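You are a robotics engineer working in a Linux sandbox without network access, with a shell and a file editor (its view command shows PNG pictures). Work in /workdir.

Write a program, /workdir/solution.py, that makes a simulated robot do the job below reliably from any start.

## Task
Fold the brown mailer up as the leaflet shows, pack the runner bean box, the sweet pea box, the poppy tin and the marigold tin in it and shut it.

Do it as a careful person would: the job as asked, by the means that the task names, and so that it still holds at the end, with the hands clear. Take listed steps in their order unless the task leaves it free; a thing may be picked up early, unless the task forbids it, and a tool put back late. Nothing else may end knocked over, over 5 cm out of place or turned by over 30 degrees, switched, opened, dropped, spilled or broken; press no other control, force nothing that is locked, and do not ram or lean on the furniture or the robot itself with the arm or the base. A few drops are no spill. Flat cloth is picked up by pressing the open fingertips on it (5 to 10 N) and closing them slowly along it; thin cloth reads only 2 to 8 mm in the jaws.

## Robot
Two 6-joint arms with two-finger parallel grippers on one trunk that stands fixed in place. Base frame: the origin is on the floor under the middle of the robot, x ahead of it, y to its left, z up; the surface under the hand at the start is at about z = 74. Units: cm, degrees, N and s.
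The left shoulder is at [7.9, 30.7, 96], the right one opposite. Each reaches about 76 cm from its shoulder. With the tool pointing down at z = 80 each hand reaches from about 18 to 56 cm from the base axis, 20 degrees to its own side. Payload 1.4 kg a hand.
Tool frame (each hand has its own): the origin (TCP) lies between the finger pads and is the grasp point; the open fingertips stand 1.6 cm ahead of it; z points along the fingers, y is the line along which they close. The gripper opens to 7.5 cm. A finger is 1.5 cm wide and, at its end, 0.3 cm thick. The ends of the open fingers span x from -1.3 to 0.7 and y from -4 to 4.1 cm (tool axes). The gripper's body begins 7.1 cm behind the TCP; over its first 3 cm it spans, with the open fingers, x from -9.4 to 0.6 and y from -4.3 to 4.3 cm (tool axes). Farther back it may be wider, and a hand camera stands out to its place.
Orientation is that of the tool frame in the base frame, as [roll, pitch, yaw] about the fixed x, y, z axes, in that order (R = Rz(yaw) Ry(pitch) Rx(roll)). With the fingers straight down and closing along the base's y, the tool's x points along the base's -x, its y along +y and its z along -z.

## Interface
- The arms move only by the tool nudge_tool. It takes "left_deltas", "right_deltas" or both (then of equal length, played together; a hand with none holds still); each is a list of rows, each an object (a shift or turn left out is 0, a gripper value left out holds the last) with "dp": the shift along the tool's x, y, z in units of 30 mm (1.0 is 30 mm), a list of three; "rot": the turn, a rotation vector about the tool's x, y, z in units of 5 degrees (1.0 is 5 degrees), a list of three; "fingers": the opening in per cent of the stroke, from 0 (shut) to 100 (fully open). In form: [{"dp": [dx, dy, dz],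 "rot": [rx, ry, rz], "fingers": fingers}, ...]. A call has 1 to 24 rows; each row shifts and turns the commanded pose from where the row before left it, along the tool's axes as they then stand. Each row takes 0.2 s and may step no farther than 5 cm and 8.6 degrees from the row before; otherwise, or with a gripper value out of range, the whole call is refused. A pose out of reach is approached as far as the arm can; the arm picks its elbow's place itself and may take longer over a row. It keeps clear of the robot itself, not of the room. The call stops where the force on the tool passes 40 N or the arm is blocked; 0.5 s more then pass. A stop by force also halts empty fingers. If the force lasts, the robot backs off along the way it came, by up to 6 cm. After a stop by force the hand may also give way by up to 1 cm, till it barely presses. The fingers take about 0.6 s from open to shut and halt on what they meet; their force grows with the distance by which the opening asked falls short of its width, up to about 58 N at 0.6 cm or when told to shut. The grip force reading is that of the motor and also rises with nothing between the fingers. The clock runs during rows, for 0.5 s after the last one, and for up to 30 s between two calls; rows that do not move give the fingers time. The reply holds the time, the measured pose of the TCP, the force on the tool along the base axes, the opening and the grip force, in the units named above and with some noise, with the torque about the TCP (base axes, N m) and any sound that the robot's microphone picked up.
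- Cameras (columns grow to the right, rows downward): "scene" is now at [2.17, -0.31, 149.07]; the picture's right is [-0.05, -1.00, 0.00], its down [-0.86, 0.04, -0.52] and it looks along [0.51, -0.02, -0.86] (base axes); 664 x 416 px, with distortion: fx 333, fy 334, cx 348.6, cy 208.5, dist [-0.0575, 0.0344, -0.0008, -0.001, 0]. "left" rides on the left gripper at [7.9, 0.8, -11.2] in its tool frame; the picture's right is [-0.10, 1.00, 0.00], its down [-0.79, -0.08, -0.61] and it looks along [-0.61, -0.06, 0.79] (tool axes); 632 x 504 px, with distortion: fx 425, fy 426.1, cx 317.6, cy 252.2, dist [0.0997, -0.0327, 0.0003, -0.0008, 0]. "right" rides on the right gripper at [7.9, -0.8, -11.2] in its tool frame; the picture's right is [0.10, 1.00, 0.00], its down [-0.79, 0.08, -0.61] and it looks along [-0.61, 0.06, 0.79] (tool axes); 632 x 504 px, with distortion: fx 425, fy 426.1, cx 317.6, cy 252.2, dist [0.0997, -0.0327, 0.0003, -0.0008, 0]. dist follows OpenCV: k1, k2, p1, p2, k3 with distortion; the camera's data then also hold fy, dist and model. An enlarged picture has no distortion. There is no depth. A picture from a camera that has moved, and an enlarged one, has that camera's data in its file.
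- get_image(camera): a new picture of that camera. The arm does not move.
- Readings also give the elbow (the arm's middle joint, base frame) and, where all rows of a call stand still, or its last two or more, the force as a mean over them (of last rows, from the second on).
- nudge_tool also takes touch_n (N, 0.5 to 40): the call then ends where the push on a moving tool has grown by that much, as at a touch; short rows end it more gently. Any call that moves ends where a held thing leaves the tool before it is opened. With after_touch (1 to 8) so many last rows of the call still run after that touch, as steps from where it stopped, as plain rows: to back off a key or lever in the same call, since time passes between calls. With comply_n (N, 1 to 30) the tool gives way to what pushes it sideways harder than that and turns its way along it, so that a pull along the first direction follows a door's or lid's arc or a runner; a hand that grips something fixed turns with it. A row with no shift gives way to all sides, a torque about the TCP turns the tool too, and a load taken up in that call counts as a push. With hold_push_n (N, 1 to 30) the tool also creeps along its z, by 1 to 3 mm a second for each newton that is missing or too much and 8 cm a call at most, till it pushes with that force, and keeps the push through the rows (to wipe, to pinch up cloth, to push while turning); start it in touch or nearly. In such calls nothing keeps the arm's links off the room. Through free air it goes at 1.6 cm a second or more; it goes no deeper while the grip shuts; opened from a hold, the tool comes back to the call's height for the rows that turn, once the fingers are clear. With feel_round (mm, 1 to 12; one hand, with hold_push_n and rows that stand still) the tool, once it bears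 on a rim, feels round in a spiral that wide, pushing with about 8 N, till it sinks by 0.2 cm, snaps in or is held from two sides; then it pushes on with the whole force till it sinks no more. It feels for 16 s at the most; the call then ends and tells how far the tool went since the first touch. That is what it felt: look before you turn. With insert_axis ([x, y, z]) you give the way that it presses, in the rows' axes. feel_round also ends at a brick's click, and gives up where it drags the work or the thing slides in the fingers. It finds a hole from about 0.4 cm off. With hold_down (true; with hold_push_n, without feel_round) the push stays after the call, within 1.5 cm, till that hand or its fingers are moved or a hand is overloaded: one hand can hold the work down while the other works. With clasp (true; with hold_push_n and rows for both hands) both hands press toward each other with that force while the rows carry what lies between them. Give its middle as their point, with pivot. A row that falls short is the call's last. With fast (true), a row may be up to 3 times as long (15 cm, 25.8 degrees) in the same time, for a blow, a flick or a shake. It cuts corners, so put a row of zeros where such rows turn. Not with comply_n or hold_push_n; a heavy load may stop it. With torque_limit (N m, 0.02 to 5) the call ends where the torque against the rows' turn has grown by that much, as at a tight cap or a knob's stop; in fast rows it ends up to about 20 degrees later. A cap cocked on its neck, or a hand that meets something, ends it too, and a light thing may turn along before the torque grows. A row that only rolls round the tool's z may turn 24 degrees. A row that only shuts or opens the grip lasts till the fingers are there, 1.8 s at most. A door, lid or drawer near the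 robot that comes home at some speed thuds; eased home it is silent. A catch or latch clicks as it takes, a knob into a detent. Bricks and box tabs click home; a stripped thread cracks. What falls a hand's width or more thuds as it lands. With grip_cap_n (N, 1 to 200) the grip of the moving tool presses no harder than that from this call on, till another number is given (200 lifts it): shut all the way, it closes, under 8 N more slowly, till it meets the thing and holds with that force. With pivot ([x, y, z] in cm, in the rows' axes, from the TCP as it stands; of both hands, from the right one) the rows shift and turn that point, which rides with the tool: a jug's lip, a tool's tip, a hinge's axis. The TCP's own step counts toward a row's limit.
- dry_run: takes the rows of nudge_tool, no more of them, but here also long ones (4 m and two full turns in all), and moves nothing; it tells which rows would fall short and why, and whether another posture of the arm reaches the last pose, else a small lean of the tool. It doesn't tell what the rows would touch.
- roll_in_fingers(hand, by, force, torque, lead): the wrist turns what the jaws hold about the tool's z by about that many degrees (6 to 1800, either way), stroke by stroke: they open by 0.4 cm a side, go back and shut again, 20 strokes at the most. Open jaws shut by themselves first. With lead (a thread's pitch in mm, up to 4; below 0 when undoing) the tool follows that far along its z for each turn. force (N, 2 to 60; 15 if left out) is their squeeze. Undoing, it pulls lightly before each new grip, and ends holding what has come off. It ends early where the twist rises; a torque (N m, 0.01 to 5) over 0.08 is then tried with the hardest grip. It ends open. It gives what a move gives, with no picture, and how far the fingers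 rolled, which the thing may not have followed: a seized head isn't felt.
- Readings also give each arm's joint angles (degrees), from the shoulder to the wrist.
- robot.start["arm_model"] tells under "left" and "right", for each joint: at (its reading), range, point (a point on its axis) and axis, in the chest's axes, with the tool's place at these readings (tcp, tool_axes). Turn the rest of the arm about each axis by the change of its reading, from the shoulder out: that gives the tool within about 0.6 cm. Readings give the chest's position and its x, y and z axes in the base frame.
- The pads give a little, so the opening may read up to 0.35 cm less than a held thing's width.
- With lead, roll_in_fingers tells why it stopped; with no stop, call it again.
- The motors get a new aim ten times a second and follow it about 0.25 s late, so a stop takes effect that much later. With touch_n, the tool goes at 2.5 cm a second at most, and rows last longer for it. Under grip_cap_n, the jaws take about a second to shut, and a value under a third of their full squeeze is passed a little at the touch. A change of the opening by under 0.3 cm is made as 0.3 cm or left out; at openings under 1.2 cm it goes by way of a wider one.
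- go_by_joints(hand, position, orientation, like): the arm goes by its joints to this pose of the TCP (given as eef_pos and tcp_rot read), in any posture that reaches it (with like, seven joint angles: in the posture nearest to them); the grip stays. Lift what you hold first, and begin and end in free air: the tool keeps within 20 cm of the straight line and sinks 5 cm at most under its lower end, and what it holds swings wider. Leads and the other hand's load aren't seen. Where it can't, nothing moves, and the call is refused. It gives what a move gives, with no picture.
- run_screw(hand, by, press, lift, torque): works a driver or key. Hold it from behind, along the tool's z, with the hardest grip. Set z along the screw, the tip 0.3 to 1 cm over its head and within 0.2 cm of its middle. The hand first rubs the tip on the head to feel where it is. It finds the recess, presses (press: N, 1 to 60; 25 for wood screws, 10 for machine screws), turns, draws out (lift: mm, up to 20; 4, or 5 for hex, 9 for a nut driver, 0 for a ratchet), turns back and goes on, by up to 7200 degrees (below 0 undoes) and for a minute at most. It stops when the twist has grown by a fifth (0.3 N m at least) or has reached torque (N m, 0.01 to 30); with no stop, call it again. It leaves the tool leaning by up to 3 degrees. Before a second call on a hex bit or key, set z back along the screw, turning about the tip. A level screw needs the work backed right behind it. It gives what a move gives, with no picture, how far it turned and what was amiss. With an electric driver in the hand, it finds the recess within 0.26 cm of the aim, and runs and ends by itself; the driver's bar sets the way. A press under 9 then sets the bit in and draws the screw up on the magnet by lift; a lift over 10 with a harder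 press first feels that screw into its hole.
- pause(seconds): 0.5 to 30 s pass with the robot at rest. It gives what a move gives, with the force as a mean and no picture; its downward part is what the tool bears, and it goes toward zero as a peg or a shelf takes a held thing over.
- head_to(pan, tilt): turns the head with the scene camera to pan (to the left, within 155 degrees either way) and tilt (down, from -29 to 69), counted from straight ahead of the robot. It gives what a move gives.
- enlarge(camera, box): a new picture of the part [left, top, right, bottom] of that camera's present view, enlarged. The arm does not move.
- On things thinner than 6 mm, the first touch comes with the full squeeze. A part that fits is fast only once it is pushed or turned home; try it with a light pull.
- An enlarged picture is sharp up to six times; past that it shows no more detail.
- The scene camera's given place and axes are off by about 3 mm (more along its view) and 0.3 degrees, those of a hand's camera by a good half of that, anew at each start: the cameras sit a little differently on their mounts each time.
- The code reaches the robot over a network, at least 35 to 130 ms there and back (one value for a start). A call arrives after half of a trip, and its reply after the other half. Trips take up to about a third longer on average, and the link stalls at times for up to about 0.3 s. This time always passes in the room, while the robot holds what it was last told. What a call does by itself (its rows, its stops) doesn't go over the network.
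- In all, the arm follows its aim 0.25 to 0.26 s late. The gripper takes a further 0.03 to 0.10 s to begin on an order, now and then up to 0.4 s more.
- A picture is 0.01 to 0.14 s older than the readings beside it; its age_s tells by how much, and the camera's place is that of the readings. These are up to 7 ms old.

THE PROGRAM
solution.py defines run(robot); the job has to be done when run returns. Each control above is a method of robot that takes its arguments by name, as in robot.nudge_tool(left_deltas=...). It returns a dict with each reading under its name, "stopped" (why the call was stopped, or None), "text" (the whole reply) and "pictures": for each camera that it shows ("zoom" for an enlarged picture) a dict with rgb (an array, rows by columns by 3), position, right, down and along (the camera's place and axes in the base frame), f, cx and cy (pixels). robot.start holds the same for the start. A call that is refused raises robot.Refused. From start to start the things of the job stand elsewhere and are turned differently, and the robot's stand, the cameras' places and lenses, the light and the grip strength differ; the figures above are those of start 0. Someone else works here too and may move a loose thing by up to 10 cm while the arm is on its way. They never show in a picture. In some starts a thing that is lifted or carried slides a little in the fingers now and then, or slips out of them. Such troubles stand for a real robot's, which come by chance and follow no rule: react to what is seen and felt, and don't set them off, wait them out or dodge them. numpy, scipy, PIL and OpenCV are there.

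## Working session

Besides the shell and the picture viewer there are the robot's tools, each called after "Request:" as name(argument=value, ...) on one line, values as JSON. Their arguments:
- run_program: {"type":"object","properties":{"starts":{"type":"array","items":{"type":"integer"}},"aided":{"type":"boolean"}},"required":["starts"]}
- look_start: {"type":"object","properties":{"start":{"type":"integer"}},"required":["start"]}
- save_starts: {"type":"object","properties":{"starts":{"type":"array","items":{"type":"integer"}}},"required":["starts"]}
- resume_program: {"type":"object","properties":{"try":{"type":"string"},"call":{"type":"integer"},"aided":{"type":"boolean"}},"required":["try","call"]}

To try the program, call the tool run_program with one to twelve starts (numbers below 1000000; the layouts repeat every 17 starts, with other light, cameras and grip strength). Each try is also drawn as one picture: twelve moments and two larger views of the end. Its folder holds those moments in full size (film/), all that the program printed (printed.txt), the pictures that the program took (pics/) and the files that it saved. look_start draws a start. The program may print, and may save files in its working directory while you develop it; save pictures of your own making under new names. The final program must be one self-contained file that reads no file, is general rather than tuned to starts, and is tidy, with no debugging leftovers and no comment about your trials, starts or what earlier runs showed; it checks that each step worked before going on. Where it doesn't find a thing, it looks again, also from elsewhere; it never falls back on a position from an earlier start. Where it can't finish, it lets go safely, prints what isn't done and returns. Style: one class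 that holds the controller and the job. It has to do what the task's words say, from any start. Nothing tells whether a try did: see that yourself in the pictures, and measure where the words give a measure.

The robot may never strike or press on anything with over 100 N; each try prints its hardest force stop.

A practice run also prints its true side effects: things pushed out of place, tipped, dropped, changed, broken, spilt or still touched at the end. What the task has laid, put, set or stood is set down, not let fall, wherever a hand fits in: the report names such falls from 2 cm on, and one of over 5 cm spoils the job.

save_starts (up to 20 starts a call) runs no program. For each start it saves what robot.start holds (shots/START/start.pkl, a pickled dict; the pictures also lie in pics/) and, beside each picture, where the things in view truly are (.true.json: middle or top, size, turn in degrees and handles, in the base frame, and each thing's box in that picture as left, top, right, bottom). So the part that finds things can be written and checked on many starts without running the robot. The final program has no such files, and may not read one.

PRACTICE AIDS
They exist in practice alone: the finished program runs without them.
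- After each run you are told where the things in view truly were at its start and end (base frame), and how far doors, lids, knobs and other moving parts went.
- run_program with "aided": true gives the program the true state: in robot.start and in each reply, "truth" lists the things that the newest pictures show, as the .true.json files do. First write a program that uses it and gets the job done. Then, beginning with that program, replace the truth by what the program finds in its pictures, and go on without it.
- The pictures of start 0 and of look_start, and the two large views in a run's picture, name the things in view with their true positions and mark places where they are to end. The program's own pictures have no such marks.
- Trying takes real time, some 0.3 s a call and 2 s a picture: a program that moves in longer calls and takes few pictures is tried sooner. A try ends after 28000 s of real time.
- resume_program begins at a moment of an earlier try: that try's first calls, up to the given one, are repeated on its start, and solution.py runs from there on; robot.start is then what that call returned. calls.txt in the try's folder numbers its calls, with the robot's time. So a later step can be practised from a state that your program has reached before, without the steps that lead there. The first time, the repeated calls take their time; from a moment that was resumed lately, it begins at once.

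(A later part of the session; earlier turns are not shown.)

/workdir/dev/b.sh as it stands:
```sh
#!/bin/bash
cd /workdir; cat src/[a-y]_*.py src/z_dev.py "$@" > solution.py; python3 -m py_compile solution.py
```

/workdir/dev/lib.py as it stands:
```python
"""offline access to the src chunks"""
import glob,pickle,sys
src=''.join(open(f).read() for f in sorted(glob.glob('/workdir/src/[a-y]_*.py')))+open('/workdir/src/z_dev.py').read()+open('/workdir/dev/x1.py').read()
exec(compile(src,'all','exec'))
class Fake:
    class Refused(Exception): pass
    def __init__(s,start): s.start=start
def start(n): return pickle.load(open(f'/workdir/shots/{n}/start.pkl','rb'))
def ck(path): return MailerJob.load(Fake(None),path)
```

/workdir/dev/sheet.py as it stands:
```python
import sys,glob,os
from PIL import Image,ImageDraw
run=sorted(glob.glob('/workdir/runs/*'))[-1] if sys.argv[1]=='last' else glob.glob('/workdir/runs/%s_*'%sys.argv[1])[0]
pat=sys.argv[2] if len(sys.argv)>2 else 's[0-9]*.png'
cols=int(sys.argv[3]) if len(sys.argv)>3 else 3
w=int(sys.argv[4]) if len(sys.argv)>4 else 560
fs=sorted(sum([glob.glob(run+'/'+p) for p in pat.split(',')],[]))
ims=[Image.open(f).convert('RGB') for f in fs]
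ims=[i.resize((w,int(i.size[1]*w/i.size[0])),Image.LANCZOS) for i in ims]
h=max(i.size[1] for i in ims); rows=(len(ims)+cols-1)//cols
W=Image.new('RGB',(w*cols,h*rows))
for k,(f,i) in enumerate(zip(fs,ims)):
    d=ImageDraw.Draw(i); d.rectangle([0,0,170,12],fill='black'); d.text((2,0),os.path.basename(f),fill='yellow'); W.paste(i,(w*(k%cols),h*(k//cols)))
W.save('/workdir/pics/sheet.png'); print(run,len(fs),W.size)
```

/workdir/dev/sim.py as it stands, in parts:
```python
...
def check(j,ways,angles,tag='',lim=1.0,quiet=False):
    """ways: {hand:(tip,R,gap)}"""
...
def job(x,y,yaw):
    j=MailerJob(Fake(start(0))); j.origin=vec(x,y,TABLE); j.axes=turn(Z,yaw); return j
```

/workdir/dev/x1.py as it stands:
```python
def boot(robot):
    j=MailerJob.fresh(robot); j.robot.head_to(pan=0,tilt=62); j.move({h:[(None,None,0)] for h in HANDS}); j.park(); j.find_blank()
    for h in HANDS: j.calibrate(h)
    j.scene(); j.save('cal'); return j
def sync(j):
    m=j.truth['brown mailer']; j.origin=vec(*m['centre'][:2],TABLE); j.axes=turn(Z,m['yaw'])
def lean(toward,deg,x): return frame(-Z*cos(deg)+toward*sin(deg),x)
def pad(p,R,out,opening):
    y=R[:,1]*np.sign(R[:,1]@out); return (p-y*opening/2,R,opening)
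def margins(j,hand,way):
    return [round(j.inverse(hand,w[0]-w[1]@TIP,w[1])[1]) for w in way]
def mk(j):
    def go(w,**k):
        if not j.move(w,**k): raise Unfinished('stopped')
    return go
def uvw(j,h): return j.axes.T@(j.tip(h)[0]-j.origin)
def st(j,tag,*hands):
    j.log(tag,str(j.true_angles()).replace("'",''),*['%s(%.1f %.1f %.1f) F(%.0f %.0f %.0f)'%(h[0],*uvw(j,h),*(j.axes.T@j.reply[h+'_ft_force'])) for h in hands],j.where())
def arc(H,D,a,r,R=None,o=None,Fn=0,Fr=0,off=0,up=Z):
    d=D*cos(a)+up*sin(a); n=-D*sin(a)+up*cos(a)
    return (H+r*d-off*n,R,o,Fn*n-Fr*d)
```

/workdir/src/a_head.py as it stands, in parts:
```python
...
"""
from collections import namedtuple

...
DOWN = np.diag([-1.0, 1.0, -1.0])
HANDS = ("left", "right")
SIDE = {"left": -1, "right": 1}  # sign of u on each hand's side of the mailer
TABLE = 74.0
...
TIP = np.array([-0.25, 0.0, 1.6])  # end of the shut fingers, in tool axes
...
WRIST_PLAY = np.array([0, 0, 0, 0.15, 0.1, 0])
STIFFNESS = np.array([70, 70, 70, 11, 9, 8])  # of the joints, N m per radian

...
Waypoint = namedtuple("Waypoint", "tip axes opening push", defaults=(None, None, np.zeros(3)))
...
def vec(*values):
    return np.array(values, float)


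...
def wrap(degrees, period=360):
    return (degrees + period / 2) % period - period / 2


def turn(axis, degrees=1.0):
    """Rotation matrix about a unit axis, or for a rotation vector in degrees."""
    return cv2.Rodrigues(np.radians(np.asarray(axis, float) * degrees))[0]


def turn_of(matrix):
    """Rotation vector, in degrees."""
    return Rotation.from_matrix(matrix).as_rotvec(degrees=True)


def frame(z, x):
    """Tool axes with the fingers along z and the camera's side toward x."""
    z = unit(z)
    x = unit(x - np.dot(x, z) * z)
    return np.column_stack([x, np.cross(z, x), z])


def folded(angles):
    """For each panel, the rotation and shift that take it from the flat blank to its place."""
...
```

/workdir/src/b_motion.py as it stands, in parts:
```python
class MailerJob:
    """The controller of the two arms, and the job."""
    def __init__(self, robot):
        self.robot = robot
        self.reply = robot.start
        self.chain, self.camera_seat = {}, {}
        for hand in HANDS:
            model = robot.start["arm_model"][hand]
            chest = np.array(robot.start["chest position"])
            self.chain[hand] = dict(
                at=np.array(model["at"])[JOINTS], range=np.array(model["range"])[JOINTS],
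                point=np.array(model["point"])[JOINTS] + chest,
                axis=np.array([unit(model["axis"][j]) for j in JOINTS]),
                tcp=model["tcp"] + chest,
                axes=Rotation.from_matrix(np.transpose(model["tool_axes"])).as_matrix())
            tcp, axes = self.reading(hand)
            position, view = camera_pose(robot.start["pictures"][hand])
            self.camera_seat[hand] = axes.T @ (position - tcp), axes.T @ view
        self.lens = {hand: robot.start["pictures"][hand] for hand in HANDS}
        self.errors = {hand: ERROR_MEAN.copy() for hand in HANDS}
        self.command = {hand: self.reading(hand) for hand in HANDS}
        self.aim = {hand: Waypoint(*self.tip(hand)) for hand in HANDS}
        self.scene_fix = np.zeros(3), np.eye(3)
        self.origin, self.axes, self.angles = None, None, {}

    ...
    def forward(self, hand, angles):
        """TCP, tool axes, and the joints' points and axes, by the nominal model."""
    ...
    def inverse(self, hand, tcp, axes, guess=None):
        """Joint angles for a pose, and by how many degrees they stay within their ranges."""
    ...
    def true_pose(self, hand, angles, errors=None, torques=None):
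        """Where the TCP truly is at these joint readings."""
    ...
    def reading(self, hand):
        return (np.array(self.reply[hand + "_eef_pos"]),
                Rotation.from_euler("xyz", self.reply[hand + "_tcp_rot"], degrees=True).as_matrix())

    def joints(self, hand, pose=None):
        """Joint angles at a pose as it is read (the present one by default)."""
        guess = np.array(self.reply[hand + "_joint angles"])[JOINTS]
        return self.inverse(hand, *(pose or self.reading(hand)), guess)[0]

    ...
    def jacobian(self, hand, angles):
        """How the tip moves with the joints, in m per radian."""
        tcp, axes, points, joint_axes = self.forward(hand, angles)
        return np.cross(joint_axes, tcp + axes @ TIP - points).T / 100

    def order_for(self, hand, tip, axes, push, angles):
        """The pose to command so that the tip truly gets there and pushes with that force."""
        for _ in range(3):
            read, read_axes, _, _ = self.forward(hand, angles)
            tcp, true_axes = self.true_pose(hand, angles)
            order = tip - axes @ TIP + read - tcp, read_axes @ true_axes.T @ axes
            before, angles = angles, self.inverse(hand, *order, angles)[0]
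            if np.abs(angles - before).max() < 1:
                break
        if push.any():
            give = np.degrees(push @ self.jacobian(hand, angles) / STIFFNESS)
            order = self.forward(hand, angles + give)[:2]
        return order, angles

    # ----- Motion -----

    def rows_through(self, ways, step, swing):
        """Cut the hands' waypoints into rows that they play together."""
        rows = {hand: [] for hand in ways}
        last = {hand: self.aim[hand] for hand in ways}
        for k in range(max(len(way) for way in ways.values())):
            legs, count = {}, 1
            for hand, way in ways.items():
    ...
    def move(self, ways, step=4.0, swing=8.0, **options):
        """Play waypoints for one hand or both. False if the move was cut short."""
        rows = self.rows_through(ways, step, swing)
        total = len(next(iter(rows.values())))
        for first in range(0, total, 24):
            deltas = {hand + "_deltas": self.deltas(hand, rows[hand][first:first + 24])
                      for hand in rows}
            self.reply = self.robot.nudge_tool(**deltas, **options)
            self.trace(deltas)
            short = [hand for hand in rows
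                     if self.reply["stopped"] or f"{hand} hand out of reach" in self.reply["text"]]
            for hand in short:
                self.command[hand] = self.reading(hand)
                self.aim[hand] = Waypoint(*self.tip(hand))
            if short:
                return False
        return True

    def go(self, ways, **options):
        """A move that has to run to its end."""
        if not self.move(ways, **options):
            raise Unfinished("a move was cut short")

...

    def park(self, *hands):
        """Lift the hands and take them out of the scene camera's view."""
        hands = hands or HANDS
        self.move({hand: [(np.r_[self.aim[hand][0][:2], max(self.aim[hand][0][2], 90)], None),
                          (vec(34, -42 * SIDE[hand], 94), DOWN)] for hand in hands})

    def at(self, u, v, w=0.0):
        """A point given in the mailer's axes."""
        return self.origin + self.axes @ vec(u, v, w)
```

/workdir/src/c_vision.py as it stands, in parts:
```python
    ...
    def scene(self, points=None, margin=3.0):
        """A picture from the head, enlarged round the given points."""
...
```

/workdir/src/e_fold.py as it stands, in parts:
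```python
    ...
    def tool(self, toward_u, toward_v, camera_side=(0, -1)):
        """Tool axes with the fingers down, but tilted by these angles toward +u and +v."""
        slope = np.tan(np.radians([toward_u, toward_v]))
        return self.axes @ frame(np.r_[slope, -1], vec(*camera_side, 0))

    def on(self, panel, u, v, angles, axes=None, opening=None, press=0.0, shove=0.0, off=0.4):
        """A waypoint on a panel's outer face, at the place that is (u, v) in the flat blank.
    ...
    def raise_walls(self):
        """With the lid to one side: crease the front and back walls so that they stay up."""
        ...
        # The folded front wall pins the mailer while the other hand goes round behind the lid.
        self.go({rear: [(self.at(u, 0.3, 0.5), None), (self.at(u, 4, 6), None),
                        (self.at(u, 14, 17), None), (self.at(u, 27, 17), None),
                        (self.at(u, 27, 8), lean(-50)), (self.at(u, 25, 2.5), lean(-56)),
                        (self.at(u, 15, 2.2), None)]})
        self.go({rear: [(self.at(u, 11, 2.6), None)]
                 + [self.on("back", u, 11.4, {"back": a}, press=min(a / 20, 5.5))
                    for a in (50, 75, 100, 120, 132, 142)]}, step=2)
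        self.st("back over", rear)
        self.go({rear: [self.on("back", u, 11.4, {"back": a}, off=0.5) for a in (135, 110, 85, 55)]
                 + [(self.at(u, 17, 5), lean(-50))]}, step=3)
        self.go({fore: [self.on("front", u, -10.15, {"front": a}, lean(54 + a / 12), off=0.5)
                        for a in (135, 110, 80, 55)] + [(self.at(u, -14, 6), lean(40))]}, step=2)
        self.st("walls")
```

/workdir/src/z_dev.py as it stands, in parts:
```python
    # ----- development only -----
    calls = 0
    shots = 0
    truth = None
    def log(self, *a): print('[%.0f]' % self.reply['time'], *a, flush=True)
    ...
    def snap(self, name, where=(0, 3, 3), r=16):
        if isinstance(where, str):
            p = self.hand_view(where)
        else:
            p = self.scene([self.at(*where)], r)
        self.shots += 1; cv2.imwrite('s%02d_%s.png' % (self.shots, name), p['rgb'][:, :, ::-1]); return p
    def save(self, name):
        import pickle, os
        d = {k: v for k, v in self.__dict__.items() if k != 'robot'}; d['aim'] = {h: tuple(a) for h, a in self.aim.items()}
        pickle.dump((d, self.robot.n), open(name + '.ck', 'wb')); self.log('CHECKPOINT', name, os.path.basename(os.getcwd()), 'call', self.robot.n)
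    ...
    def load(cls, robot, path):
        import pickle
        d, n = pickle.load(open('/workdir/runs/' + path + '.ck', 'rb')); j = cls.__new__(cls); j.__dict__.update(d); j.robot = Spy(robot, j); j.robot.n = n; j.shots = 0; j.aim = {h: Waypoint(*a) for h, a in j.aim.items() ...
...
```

View /workdir/start0/pics/000_scene.png

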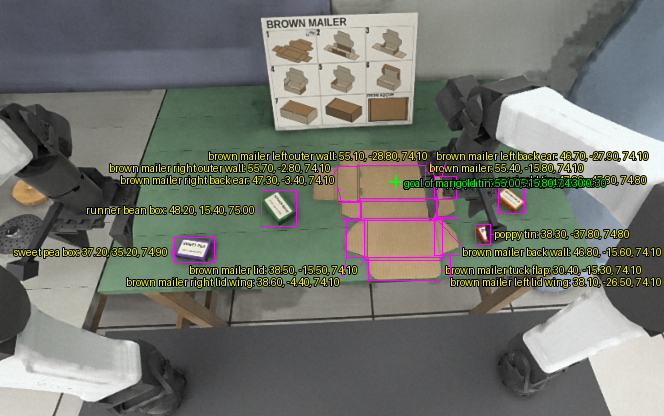

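View /workdir/pics/sheet.png

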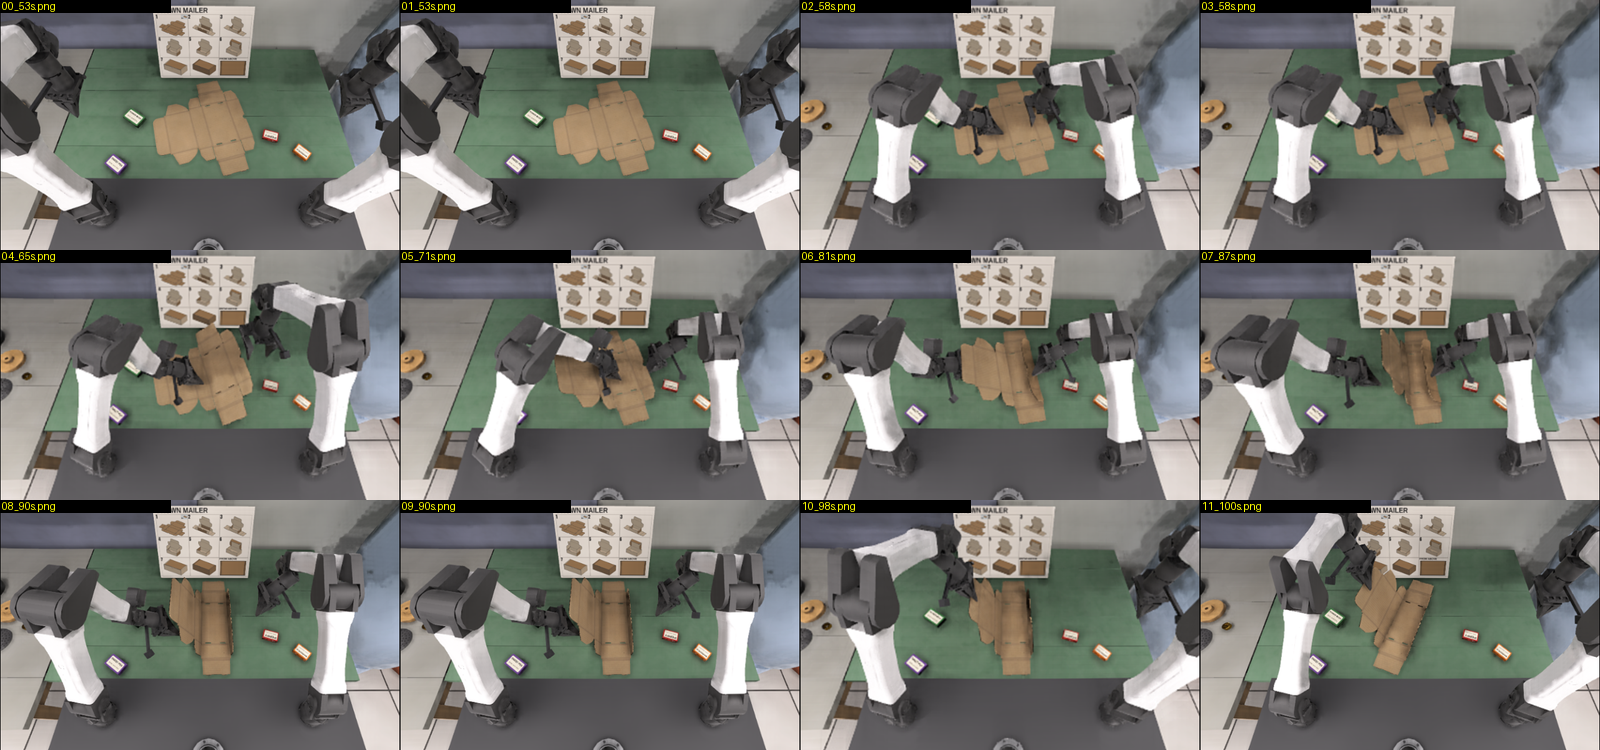

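View /workdir/pics/leaf.png

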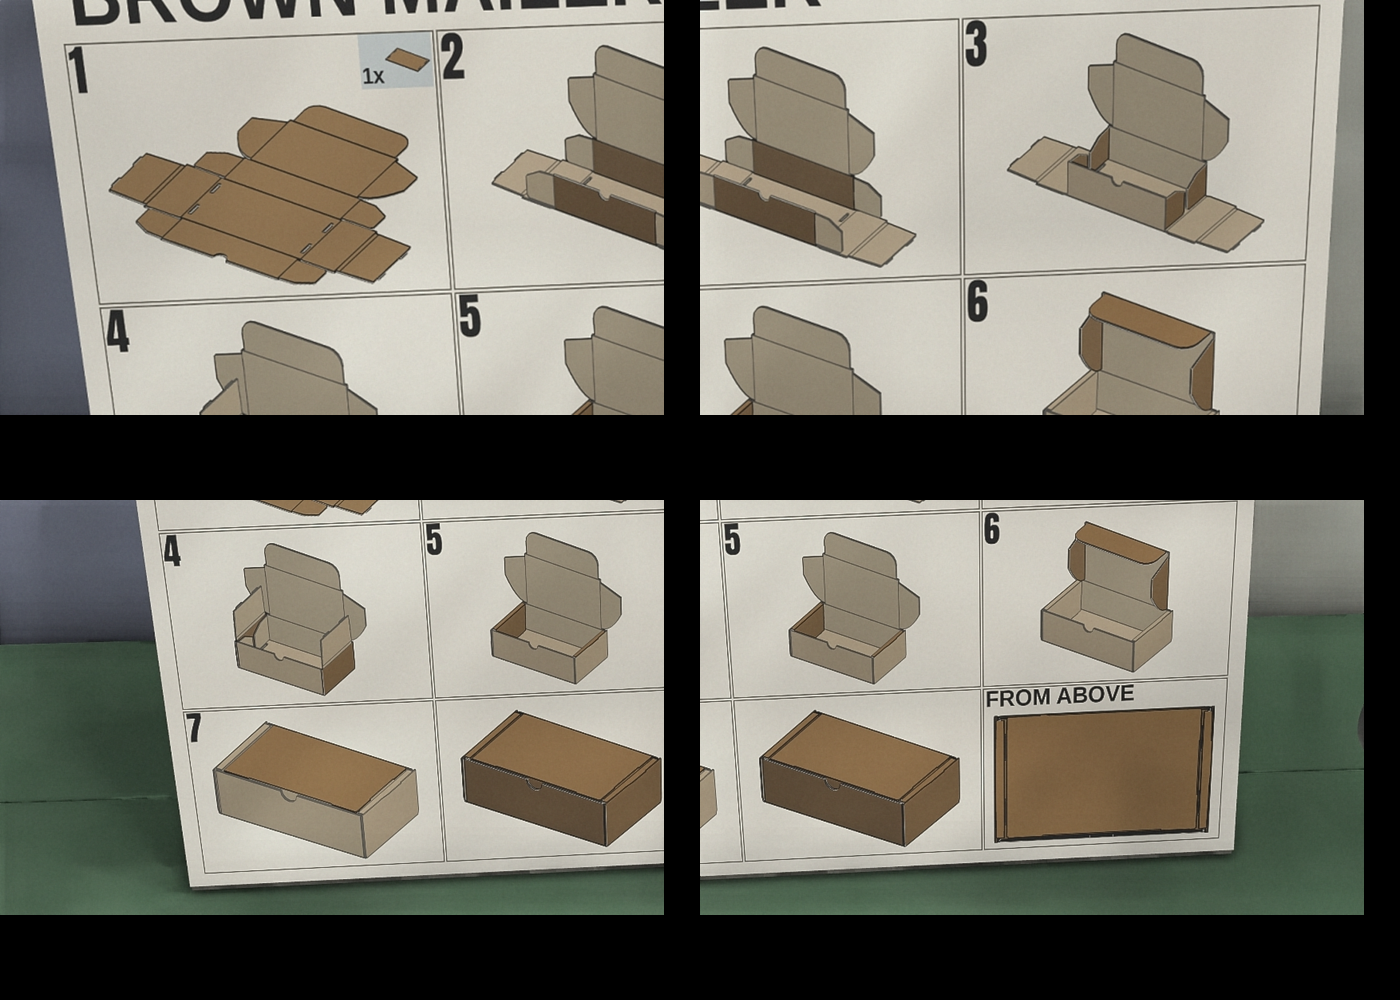

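```bash
cd /workdir && cat >> src/e_fold.py <<'EOF'

    def easy(self, hand, tip, axes, guess=None):
        """Joint angles if the arm reaches this pose with ease and clear of the robot's stand."""
        tcp = tip - axes @ TIP
        camera = tcp + axes @ (9, 0, -12)
        if camera[2] < TABLE + 3 or (camera[0] < 20 and camera[2] < 95):
            return None
        angles, margin = self.inverse(hand, tcp, axes, guess)
        return angles if margin > 7 and angles[2] > 45 else None

    def carry_plans(self, origin, yaw):
        """Ways to take the mailer by its front wall toward a pose; the farthest going first."""
        spin = wrap(yaw - turn_of(self.axes)[2])
        wall, _ = folded(self.angles)["front"]
        plans = []
        for hand, u, side, lean in product(HANDS, (-6, -3, 3, 6), (1, -1), (-25, 0, 25)):
            axes = self.axes @ wall @ turn(Z, lean) @ frame(Y, side * X)
            tip = self.on("front", u, -8.6, {}, off=0).tip
            way, angles = [], self.easy(hand, tip - 7 * axes[:, 2], axes)
            for part in np.linspace(0, 1, 9):
                swing = turn(Z, part * spin)
                pose = (self.origin + part * (origin - self.origin) + swing @ (tip - self.origin),
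                        swing @ axes)
                if angles is None or (angles := self.easy(hand, *pose, angles)) is None:
                    break
                way.append(Waypoint(*pose))
            across = (way[0].tip[1] * SIDE[hand] if way else 0)
            plans.append((len(way) - 0.02 * (abs(u) + abs(lean) / 5 + across), hand, way))
        return sorted(plans, key=lambda plan: -plan[0])

    def carry(self, origin, yaw):
        _, hand, way = self.carry_plans(origin, yaw)[0]
        first, last = way[0], way[-1]
        self.log("carry", hand, len(way))
        self.go({hand: [(first.tip - 12 * first.axes[:, 2], first.axes, 4), first]})
        self.go({hand: [(None, None, 0)]}, grip_cap_n=20)
        self.go({hand: [(point.tip + 0.4 * Z, point.axes) for point in way] + [last]}, step=2, swing=5)
        self.go({hand: [(None, None, 3), (None, None, 3), (last.tip - 9 * last.axes[:, 2], None)]},
                grip_cap_n=200)
        self.park(hand)
EOF
sed -i 's/^from collections import namedtuple/from collections import namedtuple\nfrom itertools import product/' src/a_head.py
cat > /tmp/t.py <<'EOF'
exec(open('/workdir/dev/sim.py').read())
import time
for (x,y,yaw) in [(38,-6,0),(38,6,180),(43,-6,0),(33,-6,0),(43,-5,15)]:
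    j=job(x,y,yaw); j.angles={'front':83,'back':70}
    t=time.time(); P=j.carry_plans(vec(max(x,41) if x>35 else 39,0,74),-90)
    print(x,y,yaw,round(time.time()-t,2),[(round(p[0],2),p[1],(j.axes.T@(p[2][0].tip-j.origin)).round(1)[0],(j.axes.T@p[2][0].axes)[0].round(1)) for p in P[:3]])
EOF
python3 /tmp/t.py
```

```text
38 -6 0 0.15 [(np.float64(8.12), 'right', np.float64(6.0), array([-1.,  0.,  0.])), (np.float64(7.18), 'right', np.float64(-3.0), array([-1.,  0.,  0.])), (np.float64(7.18), 'right', np.float64(3.0), array([-1.,  0.,  0.]))]
38 6 180 0.15 [(np.float64(8.12), 'left', np.float64(-6.0), array([1., 0., 0.])), (np.float64(7.18), 'left', np.float64(-3.0), array([1., 0., 0.])), (np.float64(7.18), 'left', np.float64(3.0), array([1., 0., 0.]))]
43 -6 0 0.16 [(np.float64(8.12), 'right', np.float64(6.0), array([-1.,  0.,  0.])), (np.float64(7.18), 'right', np.float64(-3.0), array([-1.,  0.,  0.])), (np.float64(7.18), 'right', np.float64(3.0), array([-1.,  0.,  0.]))]
33 -6 0 0.13 [(np.float64(7.18), 'right', np.float64(3.0), array([-1.,  0.,  0.])), (np.float64(7.12), 'right', np.float64(6.0), array([-1.,  0.,  0.])), (np.float64(7.08), 'right', np.float64(-3.0), array([-0.9,  0. , -0.4]))]
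43 -5 15 0.2 [(np.float64(8.14), 'right', np.float64(3.0), array([-1., -0.,  0.])), (np.float64(7.17), 'right', np.float64(-3.0), array([-1., -0.,  0.])), (np.float64(7.13), 'right', np.float64(-6.0), array([-1., -0.,  0.]))]
```

```bash
cd /workdir && python3 - <<'EOF'
s=open('src/e_fold.py').read()
s=s.replace('''        self.st("back over", rear)
''','''        self.st("back over", rear)
        self.robot.pause(seconds=8)
        self.st("held", rear)
''')
s=s.replace('''                 + [(self.at(u, 17, 5), lean(-50))]}, step=3)
''','''                 + [(self.at(u, 17, 5), lean(-50))]}, step=1.5)
        self.st("back free", rear)
''')
open('src/e_fold.py','w').write(s)
EOF
cat > dev/e17.py <<'EOF'
def run(robot):
    j=MailerJob.load(robot,'018_start3/cal'); j.raise_walls(); j.park(); j.scene(); j.sync(); j.st('parked')
    j.save('walls')
    for k in range(2):
        j.carry(vec(41,0,TABLE),-90); j.scene(); j.st('carried'); j.sync(); j.log(j.origin,turn_of(j.axes)[2])
    j.snap('B',(0,3,6),20); j.save('B')
EOF
dev/b.sh dev/x1.py dev/e17.py
```

```text
(no output)
```

Request:
resume_program(try="018_start3", call=40, aided=true)

```text
start 3: the program crashed; ended at 104 s after 16 calls; force stops 0; side effects: none; picture: runs/034_start3/film.png
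truly, at the start (base frame, cm): brown mailer middle [42.8, -4.8, 74.1], turned 15.0 degrees; runner bean box middle [44.5, 31.6, 75.0], turned -125.0 degrees; brown mailer inside top [42.7, -4.4, 74.3], turned 15.0 degrees; sweet pea box middle [24.1, 35.1, 74.9], turned -125.0 degrees; poppy tin middle [36.2, -25.3, 74.8], turned 72.0 degrees; marigold tin middle [29.0, -36.9, 74.8], turned 46.0 degrees; brown mailer left lid wing middle [27.8, 8.9, 74.1], turned to 0.0 degrees (shut 90.0, open 0.0); brown mailer lid middle [38.5, 11.6, 74.1], turned to -0.0 degrees (shut 90.0, open 0.0); brown mailer tuck flap middle [36.5, 19.4, 74.1], turned to -0.0 degrees (shut 90.0, open 0.0); brown mailer left front ear middle [33.1, -16.0, 74.1], turned to -0.0 degrees (shut 90.0, open 0.0); brown mailer left wall top middle [27.1, -8.9, 74.1], turned to 0.0 degrees (shut 90.0, open 0.0); brown mailer left outer wall middle [30.2, -8.1, 74.1], turned to -0.0 degrees (shut 90.0, open 0.0); brown mailer left inner wall middle [24.0, -9.7, 74.1], turned to 0.0 degrees (shut 90.0, open 0.0); brown mailer left back ear middle [28.8, 0.2, 74.1], turned to 0.0 degrees (shut 90.0, open 0.0); brown mailer back wall middle [40.6, 3.5, 74.1], turned to -0.0 degrees (shut 90.0, open 0.0); brown mailer right lid wing middle [49.2, 14.5, 74.1], turned to 0.0 degrees (shut 90.0, open 0.0)
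truly, at the end (base frame, cm): brown mailer middle [42.9, -4.8, 74.1], turned 7.0 degrees; runner bean box middle [44.5, 31.6, 75.0], turned -125.0 degrees; brown mailer inside top [42.8, -4.4, 74.3], turned 7.0 degrees; poppy tin middle [36.2, -25.3, 74.8], turned 72.0 degrees; marigold tin middle [29.0, -36.9, 74.8], turned 46.0 degrees; brown mailer front wall middle [43.6, -10.7, 77.0], turned to 85.1 degrees (shut 90.0, open 0.0); brown mailer left front ear middle [31.4, -12.1, 76.9], turned to -0.6 degrees (shut 90.0, open 0.0); brown mailer right front ear middle [55.7, -9.3, 76.9], turned to -0.6 degrees (shut 90.0, open 0.0); brown mailer lid middle [41.9, 3.4, 85.1], turned to 0.6 degrees (shut 90.0, open 0.0); brown mailer left outer wall middle [30.0, -6.3, 74.2], turned to 0.0 degrees (shut 90.0, open 0.0); brown mailer back wall middle [42.2, 1.5, 77.0], turned to 76.2 degrees (shut 90.0, open 0.0); brown mailer tuck flap middle [41.7, 5.2, 93.0], turned to 0.5 degrees (shut 90.0, open 0.0); brown mailer left lid wing middle [30.9, 2.1, 85.2], turned to 0.1 degrees (shut 90.0, open 0.0); brown mailer right outer wall middle [55.8, -3.3, 74.2], turned to 0.0 degrees (shut 90.0, open 0.0); brown mailer left wall top middle [26.8, -6.7, 74.2], turned to 0.0 degrees (shut 90.0, open 0.0); brown mailer right lid wing middle [52.9, 4.7, 85.2], turned to 0.0 degrees (shut 90.0, open 0.0)
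truly, parts that move: brown mailer left lid wing turns from 90 (shut) to 0 (open) degrees: 0 at the start, 0 to 0.1 on the way, 0.1 at the end; brown mailer lid turns from 90 (shut) to 0 (open) degrees: -0 at the start, -0 to 1.2 on the way, 0.6 at the end; brown mailer tuck flap turns from 90 (shut) to 0 (open) degrees: -0 at the start, -0 to 0.5 on the way, 0.5 at the end; brown mailer left front ear turns from 90 (shut) to 0 (open) degrees: -0 at the start, -14.1 to -0 on the way, -0.6 at the end; brown mailer left wall top turns from 90 (shut) to 0 (open) degrees: 0 at the start, 0 to 0 on the way, 0 at the end; brown mailer left outer wall turns from 90 (shut) to 0 (open) degrees: -0 at the start, -0 to 2.2 on the way, 0 at the end; brown mailer left inner wall turns from 90 (shut) to 0 (open) degrees: 0 at the start, 0 to 0 on the way, -0 at the end; brown mailer left back ear turns from 90 (shut) to 0 (open) degrees: 0 at the start, -3.4 to 0 on the way, -1.1 at the end
[65] rocked {bw:32} box 0.1 0.9 3.2/0 tilt 32
[76] front over {lfe:-6 bw:30 fw:138 rfe:-6} r(-3.0 -3.3 2.3) F(-3 -2 11) box 0.2 -0.1 0.1/0
[84] back over {lfe:-14 bw:136 fw:143} l(-3.3 1.3 4.1) F(-3 5 6) box -0.1 -1.0 0.1/-9
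[84] held {lfe:-14 lbe:-3 bw:137 fw:143} l(-3.3 1.3 4.1) F(-3 5 6) box -0.1 -1.0 0.1/-9
[96] back free {lfe:-14 bw:78 fw:142 rfe:-14} l(-3.0 17.0 4.9) F(1 -1 0) box 0.0 -0.9 0.1/-9
[99] walls {bw:76 fw:85} box 0.5 1.7 0.1/-13
[100] !! ['right hand out of reach, approached as far as the arm can: row 3 (row 3: joint 4 at its end (1 is at the shoul']
[100] parked {bw:76 fw:85} box 0.0 0.0 0.1/0
[100] CHECKPOINT walls 034_start3 call 55
[100] carry left 9
[104] !! ["left hand out of reach, approached as far as the arm can: row 10 (row 10: the arm can't take that pose from th"]
Traceback (most recent call last):
  File "solution.py", line 780, in run
    j.carry(vec(41,0,TABLE),-90); j.scene(); j.st('carried'); j.sync(); j.log(j.origin,turn_of(j.axes)[2])
    ~~~~~~~^^^^^^^^^^^^^^^^^^^^^
  File "solution.py", line 696, in carry
    self.go({hand: [(first.tip - 12 * first.axes[:, 2], first.axes, 4), first]})
    ~~~~~~~^^^^^^^^^^^^^^^^^^^^^^^^^^^^^^^^^^^^^^^^^^^^^^^^^^^^^^^^^^^^^^^^^^^^^
  File "solution.py", line 337, in go
    raise Unfinished("a move was cut short")
<run_path>.Unfinished: a move was cut short
```

```bash
cd /workdir && python3 - <<'EOF'
s=open('src/b_motion.py').read()
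old=s[s.index('    def order_for('):s.index('    # ----- Motion -----')]
new='''    def order_for(self, hand, tip, axes, push, angles):
        """The pose to command so that the tip truly gets there and pushes with that force.

        Where the wrist would bend too far, the hand leans as much as it must.
        """
        for _ in range(6):
            read, read_axes, _, joint_axes = self.forward(hand, angles)
            tcp, true_axes = self.true_pose(hand, angles)
            order = tip - axes @ TIP + read - tcp, read_axes @ true_axes.T @ axes
            before, angles = angles, self.inverse(hand, *order, angles)[0]
            if angles[3] > WRIST_BEND + 1:
                axes = turn(joint_axes[3], 0.6 * (WRIST_BEND - angles[3])) @ axes
            elif np.abs(angles - before).max() < 1:
                break
        if push.any():
            give = np.degrees(push @ self.jacobian(hand, angles) / STIFFNESS)
            order = self.forward(hand, angles + give)[:2]
        return order, angles

'''
s=s.replace(old,new)
old=s[s.index('    def park('):s.index('    def at(')]
new='''    def way_to(self, hand, tip, axes, opening=None):
        """Waypoints that take a free hand to a pose by its joints, without sinking on the way."""
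        start, first = self.aim[hand], self.joints(hand, self.command[hand])
        guess = self.inverse(hand, tip - axes @ TIP, axes)[0]
        last = self.order_for(hand, tip, axes, np.zeros(3), guess)[1]
        count = int(np.abs(last - first).max() / 14) + 1
        way = []
        for part in np.arange(1, count) / count:
            tcp, turned = self.true_pose(hand, first + part * (last - first))
            place = tcp + turned @ TIP
            place[2] = max(place[2], start.tip[2] + part * (tip[2] - start.tip[2]))
            way.append(Waypoint(place, turned, opening))
        return way + [Waypoint(tip, axes, opening)]

    def park(self, *hands):
        """Draw the hands up and take them out of the scene camera's view."""
        hands = hands or HANDS
        low = [hand for hand in hands if self.aim[hand].tip[2] < TABLE + 12]
        if low:
            self.move({hand: [(np.r_[self.aim[hand].tip[:2], TABLE + 13], None)] for hand in low})
        self.move({hand: self.way_to(hand, vec(34, -42 * SIDE[hand], 92), DOWN) for hand in hands})

'''
s=s.replace(old,new)
open('src/b_motion.py','w').write(s)
s=open('src/a_head.py').read()
s=s.replace("STIFFNESS =","WRIST_BEND = 82\nSTIFFNESS =")
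open('src/a_head.py','w').write(s)
s=open('src/e_fold.py').read()
s=s.replace('''        self.robot.pause(seconds=8)
        self.st("held", rear)
''','')
s=s.replace('''            axes = self.axes @ wall @ turn(Z, lean)''','''            if (self.chain[hand]["point"][0] - self.origin) @ self.axes[:, 1] > -5:
                continue
            axes = self.axes @ wall @ turn(Z, lean)''')
s=s.replace("self.easy(hand, tip - 7 * axes[:, 2], axes)","self.easy(hand, tip - 3 * axes[:, 2], axes)")
s=s.replace("[(first.tip - 12 * first.axes[:, 2], first.axes, 4), first]","self.way_to(hand, first.tip - 7 * first.axes[:, 2], first.axes, 4) + [first]")
s=s.replace("(last.tip - 9 * last.axes[:, 2], None)","(last.tip - 7 * last.axes[:, 2], None)")
open('src/e_fold.py','w').write(s)
EOF
cat > dev/e17.py <<'EOF'
def run(robot):
    j=MailerJob.load(robot,'034_start3/walls'); j.park()
    for k in range(2):
        j.carry(vec(41,0,TABLE),-90); j.scene(); j.st('carried'); j.sync(); j.log(j.origin,turn_of(j.axes)[2])
    j.snap('B',(0,3,6),20); j.save('B')
EOF
dev/b.sh dev/x1.py dev/e17.py
```

```text
(no output)
```

Request:
resume_program(try="034_start3", call=55, aided=true)

```text
start 3: the program ran to its end; ended at 136 s after 16 calls; force stops 0; side effects: none; picture: runs/035_start3/film.png
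truly, at the start (base frame, cm): brown mailer middle [42.8, -4.8, 74.1], turned 15.0 degrees; runner bean box middle [44.5, 31.6, 75.0], turned -125.0 degrees; brown mailer inside top [42.7, -4.4, 74.3], turned 15.0 degrees; sweet pea box middle [24.1, 35.1, 74.9], turned -125.0 degrees; poppy tin middle [36.2, -25.3, 74.8], turned 72.0 degrees; marigold tin middle [29.0, -36.9, 74.8], turned 46.0 degrees; brown mailer left lid wing middle [27.8, 8.9, 74.1], turned to 0.0 degrees (shut 90.0, open 0.0); brown mailer lid middle [38.5, 11.6, 74.1], turned to -0.0 degrees (shut 90.0, open 0.0); brown mailer tuck flap middle [36.5, 19.4, 74.1], turned to -0.0 degrees (shut 90.0, open 0.0); brown mailer left front ear middle [33.1, -16.0, 74.1], turned to -0.0 degrees (shut 90.0, open 0.0); brown mailer left wall top middle [27.1, -8.9, 74.1], turned to 0.0 degrees (shut 90.0, open 0.0); brown mailer left outer wall middle [30.2, -8.1, 74.1], turned to -0.0 degrees (shut 90.0, open 0.0); brown mailer left inner wall middle [24.0, -9.7, 74.1], turned to 0.0 degrees (shut 90.0, open 0.0); brown mailer left back ear middle [28.8, 0.2, 74.1], turned to 0.0 degrees (shut 90.0, open 0.0); brown mailer back wall middle [40.6, 3.5, 74.1], turned to -0.0 degrees (shut 90.0, open 0.0); brown mailer right lid wing middle [49.2, 14.5, 74.1], turned to 0.0 degrees (shut 90.0, open 0.0)
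truly, at the end (base frame, cm): brown mailer middle [41.7, -0.2, 74.1], turned -90.0 degrees; runner bean box middle [44.5, 31.6, 75.0], turned -125.0 degrees; brown mailer inside top [42.1, -0.2, 74.3], turned -90.0 degrees; sweet pea box middle [24.1, 35.1, 74.9], turned -125.0 degrees; poppy tin middle [34.7, -25.5, 74.8], turned 91.0 degrees; marigold tin middle [29.0, -36.9, 74.8], turned 46.0 degrees; brown mailer left front ear middle [35.8, 12.1, 76.9], turned to -0.6 degrees (shut 90.0, open 0.0); brown mailer left lid wing middle [49.4, 10.8, 85.4], turned to 18.2 degrees (shut 90.0, open 0.0); brown mailer front wall middle [35.8, -0.2, 77.0], turned to 83.7 degrees (shut 90.0, open 0.0); brown mailer left outer wall middle [41.8, 12.8, 74.2], turned to 0.0 degrees (shut 90.0, open 0.0); brown mailer left wall top middle [41.8, 16.0, 74.2], turned to -0.0 degrees (shut 90.0, open 0.0); brown mailer left back ear middle [48.1, 12.0, 76.8], turned to -1.1 degrees (shut 90.0, open 0.0); brown mailer lid middle [50.0, -0.2, 85.1], turned to 0.9 degrees (shut 90.0, open 0.0); brown mailer left inner wall middle [41.8, 19.2, 74.2], turned to 0.0 degrees (shut 90.0, open 0.0); brown mailer tuck flap middle [51.9, -0.2, 92.9], turned to -1.2 degrees (shut 90.0, open 0.0); brown mailer back wall middle [48.1, -0.2, 77.0], turned to 76.1 degrees (shut 90.0, open 0.0)
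truly, parts that move: brown mailer left lid wing turns from 90 (shut) to 0 (open) degrees: 0 at the start, 0 to 41.1 on the way, 18.2 at the end; brown mailer lid turns from 90 (shut) to 0 (open) degrees: -0 at the start, -0 to 1.2 on the way, 0.9 at the end; brown mailer tuck flap turns from 90 (shut) to 0 (open) degrees: -0 at the start, -3.8 to 0.5 on the way, -1.2 at the end; brown mailer left front ear turns from 90 (shut) to 0 (open) degrees: -0 at the start, -14.1 to -0 on the way, -0.6 at the end; brown mailer left wall top turns from 90 (shut) to 0 (open) degrees: 0 at the start, 0 to 0 on the way, -0 at the end; brown mailer left outer wall turns from 90 (shut) to 0 (open) degrees: -0 at the start, -0 to 2.2 on the way, 0 at the end; brown mailer left inner wall turns from 90 (shut) to 0 (open) degrees: 0 at the start, 0 to 0 on the way, 0 at the end; brown mailer left back ear turns from 90 (shut) to 0 (open) degrees: 0 at the start, -3.4 to 0 on the way, -1.1 at the end
[103] carry right 7
[120] carried {llw:18 bw:78 fw:85} box -1.8 1.3 0.2/-63
[120] [41.  -1.8 74. ] -61.0
[120] carry right 9
[136] carried {llw:18 bw:76 fw:84} box -1.1 1.4 0.1/-29
[136] [41.7 -0.2 74. ] -89.99999999999999
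[136] CHECKPOINT B 035_start3 call 71
```

```bash
cd /workdir && python3 dev/sheet.py last 'film/*.png,s0*.png' 4 400
```

```text
/workdir/runs/035_start3 13 (1600, 1000)
```

View /workdir/pics/sheet.png

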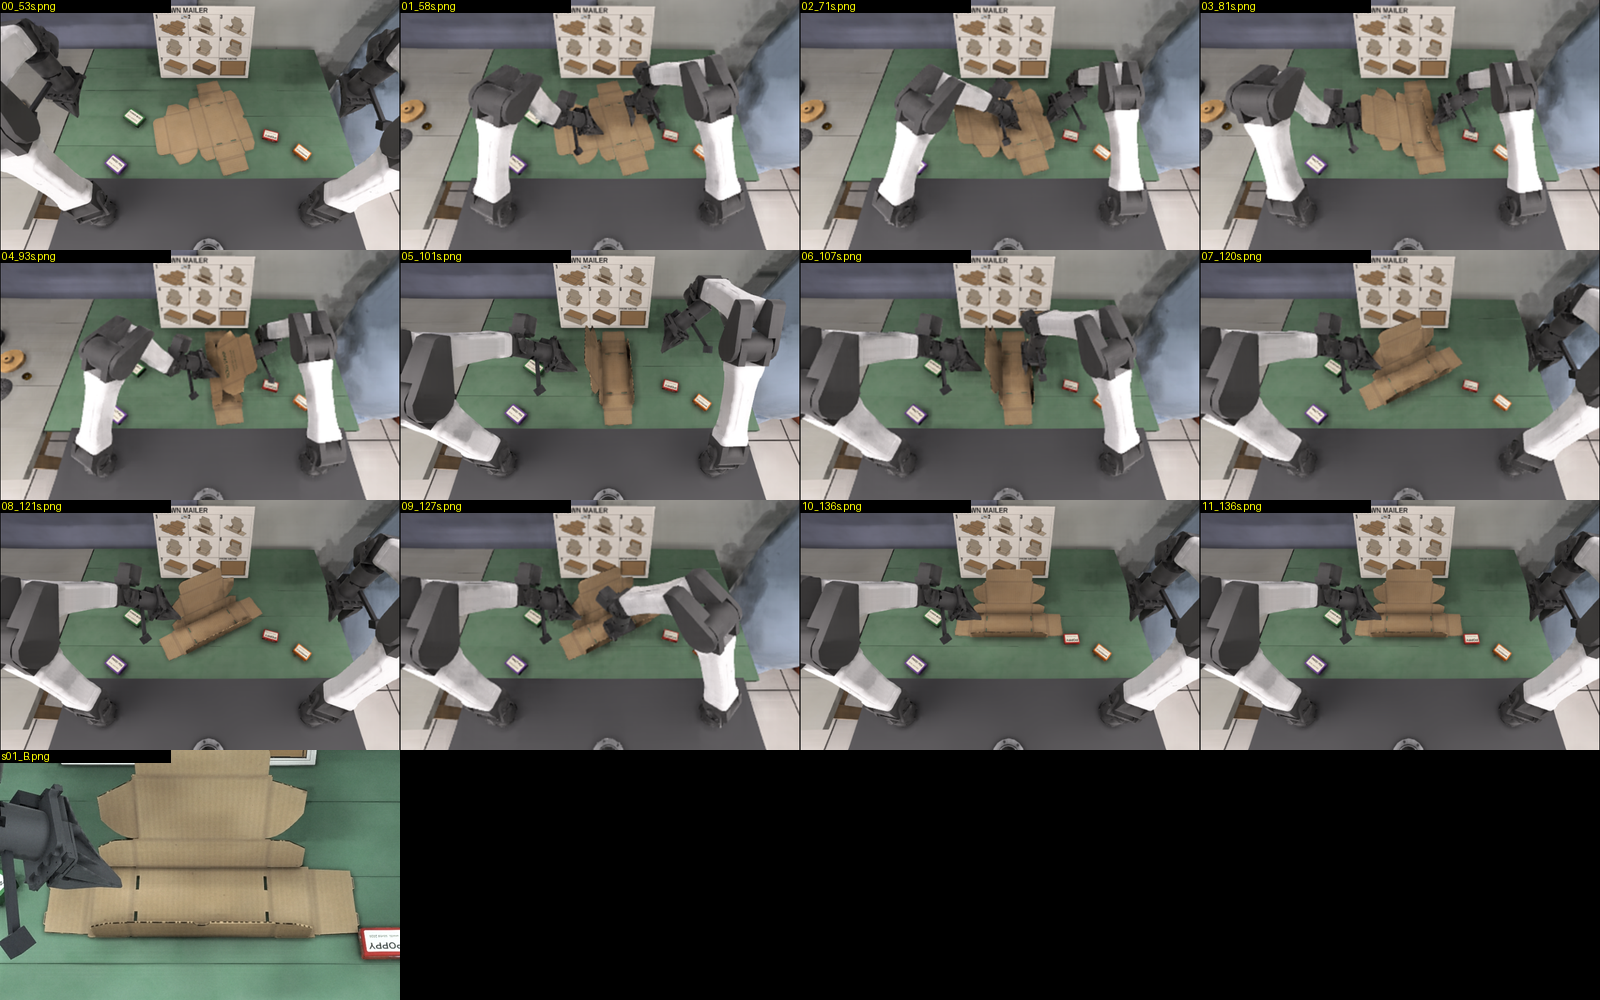

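```bash
cd /workdir && python3 - <<'EOF'
s=open('src/b_motion.py').read()
old=s[s.index('            short = [hand for hand in rows'):s.index('        return True\n\n    def go')]
new='''            if self.reply["stopped"] or "out of reach" in self.reply["text"]:
                self.astray = True
                for hand in HANDS:
                    self.command[hand] = self.reading(hand)
                    self.aim[hand] = Waypoint(*self.tip(hand))
                return False
'''
s=s.replace(old,new)
s=s.replace('''DOWN) for hand in hands})

''','''DOWN) for hand in hands})
        if self.astray and hands == HANDS:
            for hand in HANDS:
                self.command[hand] = vec(34, -42 * SIDE[hand], 93), DOWN
                self.reply = self.robot.go_by_joints(
                    hand=hand, position=self.command[hand][0].tolist(), orientation=[180, 0, 180])
                self.aim[hand] = Waypoint(*self.tip(hand, self.command[hand]))
            self.astray = False

''')
s=s.replace("        self.scene_fix = np.zeros(3), np.eye(3)\n","        self.astray = False  # whether a cut move has left the commanded poses unknown\n        self.scene_fix = np.zeros(3), np.eye(3)\n")
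open('src/b_motion.py','w').write(s)
s=open('src/z_dev.py').read()
s=s.replace("    calls = 0\n","    calls = 0\n    astray = False\n")
open('src/z_dev.py','w').write(s)
EOF
cat > /tmp/t.py <<'EOF'
exec(open('/workdir/dev/sim.py').read())
j=job(41,0,-90); A={'front':84,'back':76}; j.angles=A
pin=(j.at(-2,0,.3),j.tool(30,25),0)
check(j,{'left':pin},A,'pin')
ims=[]
for cam in [(0,-1),(1,-1),(1,0)]:
  print(cam)
  n='right back ear'
  for a,o,tv in [(-15,50,0),(0,50,0),(30,48,5),(60,45,10),(90,40,20),(120,30,30),(145,25,38)]:
    w=j.on(n,13.9,8.2,{n:a},j.tool(-o,tv,cam),0); B={**A,n:max(a,0)}
    check(j,{'right':w[:3],'left':pin},B,'b%d'%a,.8)
  n='right front ear'; A2={**A,'right back ear':85}
  for a,o,tv in [(-15,10,35),(0,10,35),(30,20,30),(60,30,20),(90,35,10),(120,35,0),(145,35,0)]:
    w=j.on(n,13.9,-8.2,{n:a},j.tool(-o,tv,cam),0); B={**A2,n:max(a,0)}
    check(j,{'right':w[:3],'left':pin},B,'f%d'%a,.8)
EOF
python3 /tmp/t.py | sed 's/| l q[^|]*|/|/'
```

```text
pin l q[ 30  38 120 -13  78  40] m55 finger/floor -0.4
(0, -1)
b-15 r q[ 3 61 75 41 40  5] m38 finger/rbe 0.1 | hands 16.7
b0 r q[ 3 59 79 39 40  4] m38 finger/rbe -0.9 | hands 16.6
b30 r q[ 4 50 94 27 43  9] m41 finger/rbe -0.6 | hands 15.7
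b60 r q[  7  43 105  16  47  16] m45 finger/rbe -0.4 | hands 14.2
b90 r q[ 12  35 118  -1  57  26] m55 finger/rbe -0.1 finger/rw 0.0 body/rw 0.5 | hands 12.1
b120 r q[ 21  30 125 -12  75  33] m50 finger/rbe -0.0 | hands 9.9
b145 r q[ 27  31 127 -20  87  36] m48 finger/rbe -0.1 | hands 8.0
f-15 r q[ 33  13 151 -19 101  33] m24 finger/rfe 0.4 | hands 14.5
f0 r q[ 31  14 149 -18 100  31] m26 finger/rfe -0.5 | hands 14.4
f30 r q[ 22  18 143 -15  84  29] m32 finger/rfe -0.5 | hands 15.1
f60 r q[ 15  26 131  -3  68  25] m44 finger/rfe -0.1 | hands 13.9
f90 r q[ 15  33 118   9  59  23] m57 finger/rfe -0.0 | hands 12.0
f120 r q[ 17  39 107  22  57  21] m55 finger/rfe -0.3 finger/rbe 0.4 | hands 9.9
f145 r q[ 20  38 110  19  57  24] m55 finger/rfe -0.5 finger/rbe 0.3 | hands 8.6
(1, -1)
b-15 r q[  5  57  78  39  40 -25] m38 finger/rbe -0.0 | hands 17.0
b0 r q[  5  55  82  37  40 -26] m38 finger/rbe -0.9 | hands 16.9
b30 r q[  6  46  96  26  43 -23] m41 finger/rbe -0.3 finger/rw 0.4 | hands 15.9
b60 r q[ 10  39 108  15  48 -18] m46 finger/rbe 0.0 finger/rw -0.2 | hands 14.3
b90 r q[ 16  32 119  -1  59 -13] m56 finger/rbe -0.1 finger/rw 0.7 body/rw 0.5 | hands 12.3
b120 r q[ 27  28 125 -11  79 -14] m50 finger/rbe -0.2 | hands 8.6
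b145 r q[ 33  30 125 -18  92 -17] m50 finger/rbe -0.1 | hands 5.3
f-15 r q[ 41  16 149 -17 105 -14] m26 finger/rfe 0.6 wrist/plate 1.7 | hands 10.2
f0 r q[ 39  16 147 -17 104 -16] m28 finger/rfe -0.4 | hands 10.0
f30 r q[ 29  17 143 -14  88 -18] m32 finger/rfe -0.6 | hands 11.0
f60 r q[ 21  23 132  -3  70 -16] m43 finger/rfe -0.5 | hands 12.4
f90 r q[ 19  30 119   9  61 -15] m56 finger/rfe -0.2 | hands 11.7
f120 r q[ 21  37 108  21  58 -14] m56 finger/rfe 0.0 body/rw 0.7 | hands 9.5
f145 r q[ 23  36 110  19  58 -12] m56 finger/rfe -0.3 | hands 7.9
(1, 0)
b-15 r q[  7  48  92  32  40 -80] m38 finger/rbe 0.1 finger/rw 0.6 | hands 16.8
b0 r q[  7  46  96  30  40 -80] m38 finger/rbe -0.9 finger/rw -0.3 | hands 16.7
b30 r q[  9  38 108  19  44 -78] m40 finger/rbe -0.8 | hands 15.8
b60 r q[ 13  32 118   8  49 -73] m45 finger/rbe -0.6 | hands 13.9
b90 r q[ 21  27 128  -8  61 -68] m47 finger/rbe -0.2 | hands 10.5
b120 r q[ 32  27 131 -16  82 -63] m44 finger/rbe -0.2 | hands 5.8
b145 r q[ 38  31 130 -23  95 -61] m45 finger/rbe -0.0 | hands 3.1
f-15 r q[ 47  18 151 -21 108 -51] m24 wrist/plate 0.0 | hands 10.0
f0 r q[ 44  19 150 -20 107 -53] m25 finger/rfe -0.0 wrist/plate 0.6 | hands 9.9
f30 r q[ 35  17 148 -19  91 -60] m27 finger/rfe -0.2 | hands 10.3
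f60 r q[ 26  20 139  -8  73 -65] m36 finger/rfe -0.5 | hands 10.8
f90 r q[ 23  25 127   4  62 -64] m48 finger/rfe -0.4 | hands 10.0
f120 r q[ 24  31 116  17  59 -61] m57 finger/rfe -0.4 | hands 8.2
f145 r q[ 27  30 117  15  59 -58] m57 finger/rfe -0.3 | hands 6.9
```

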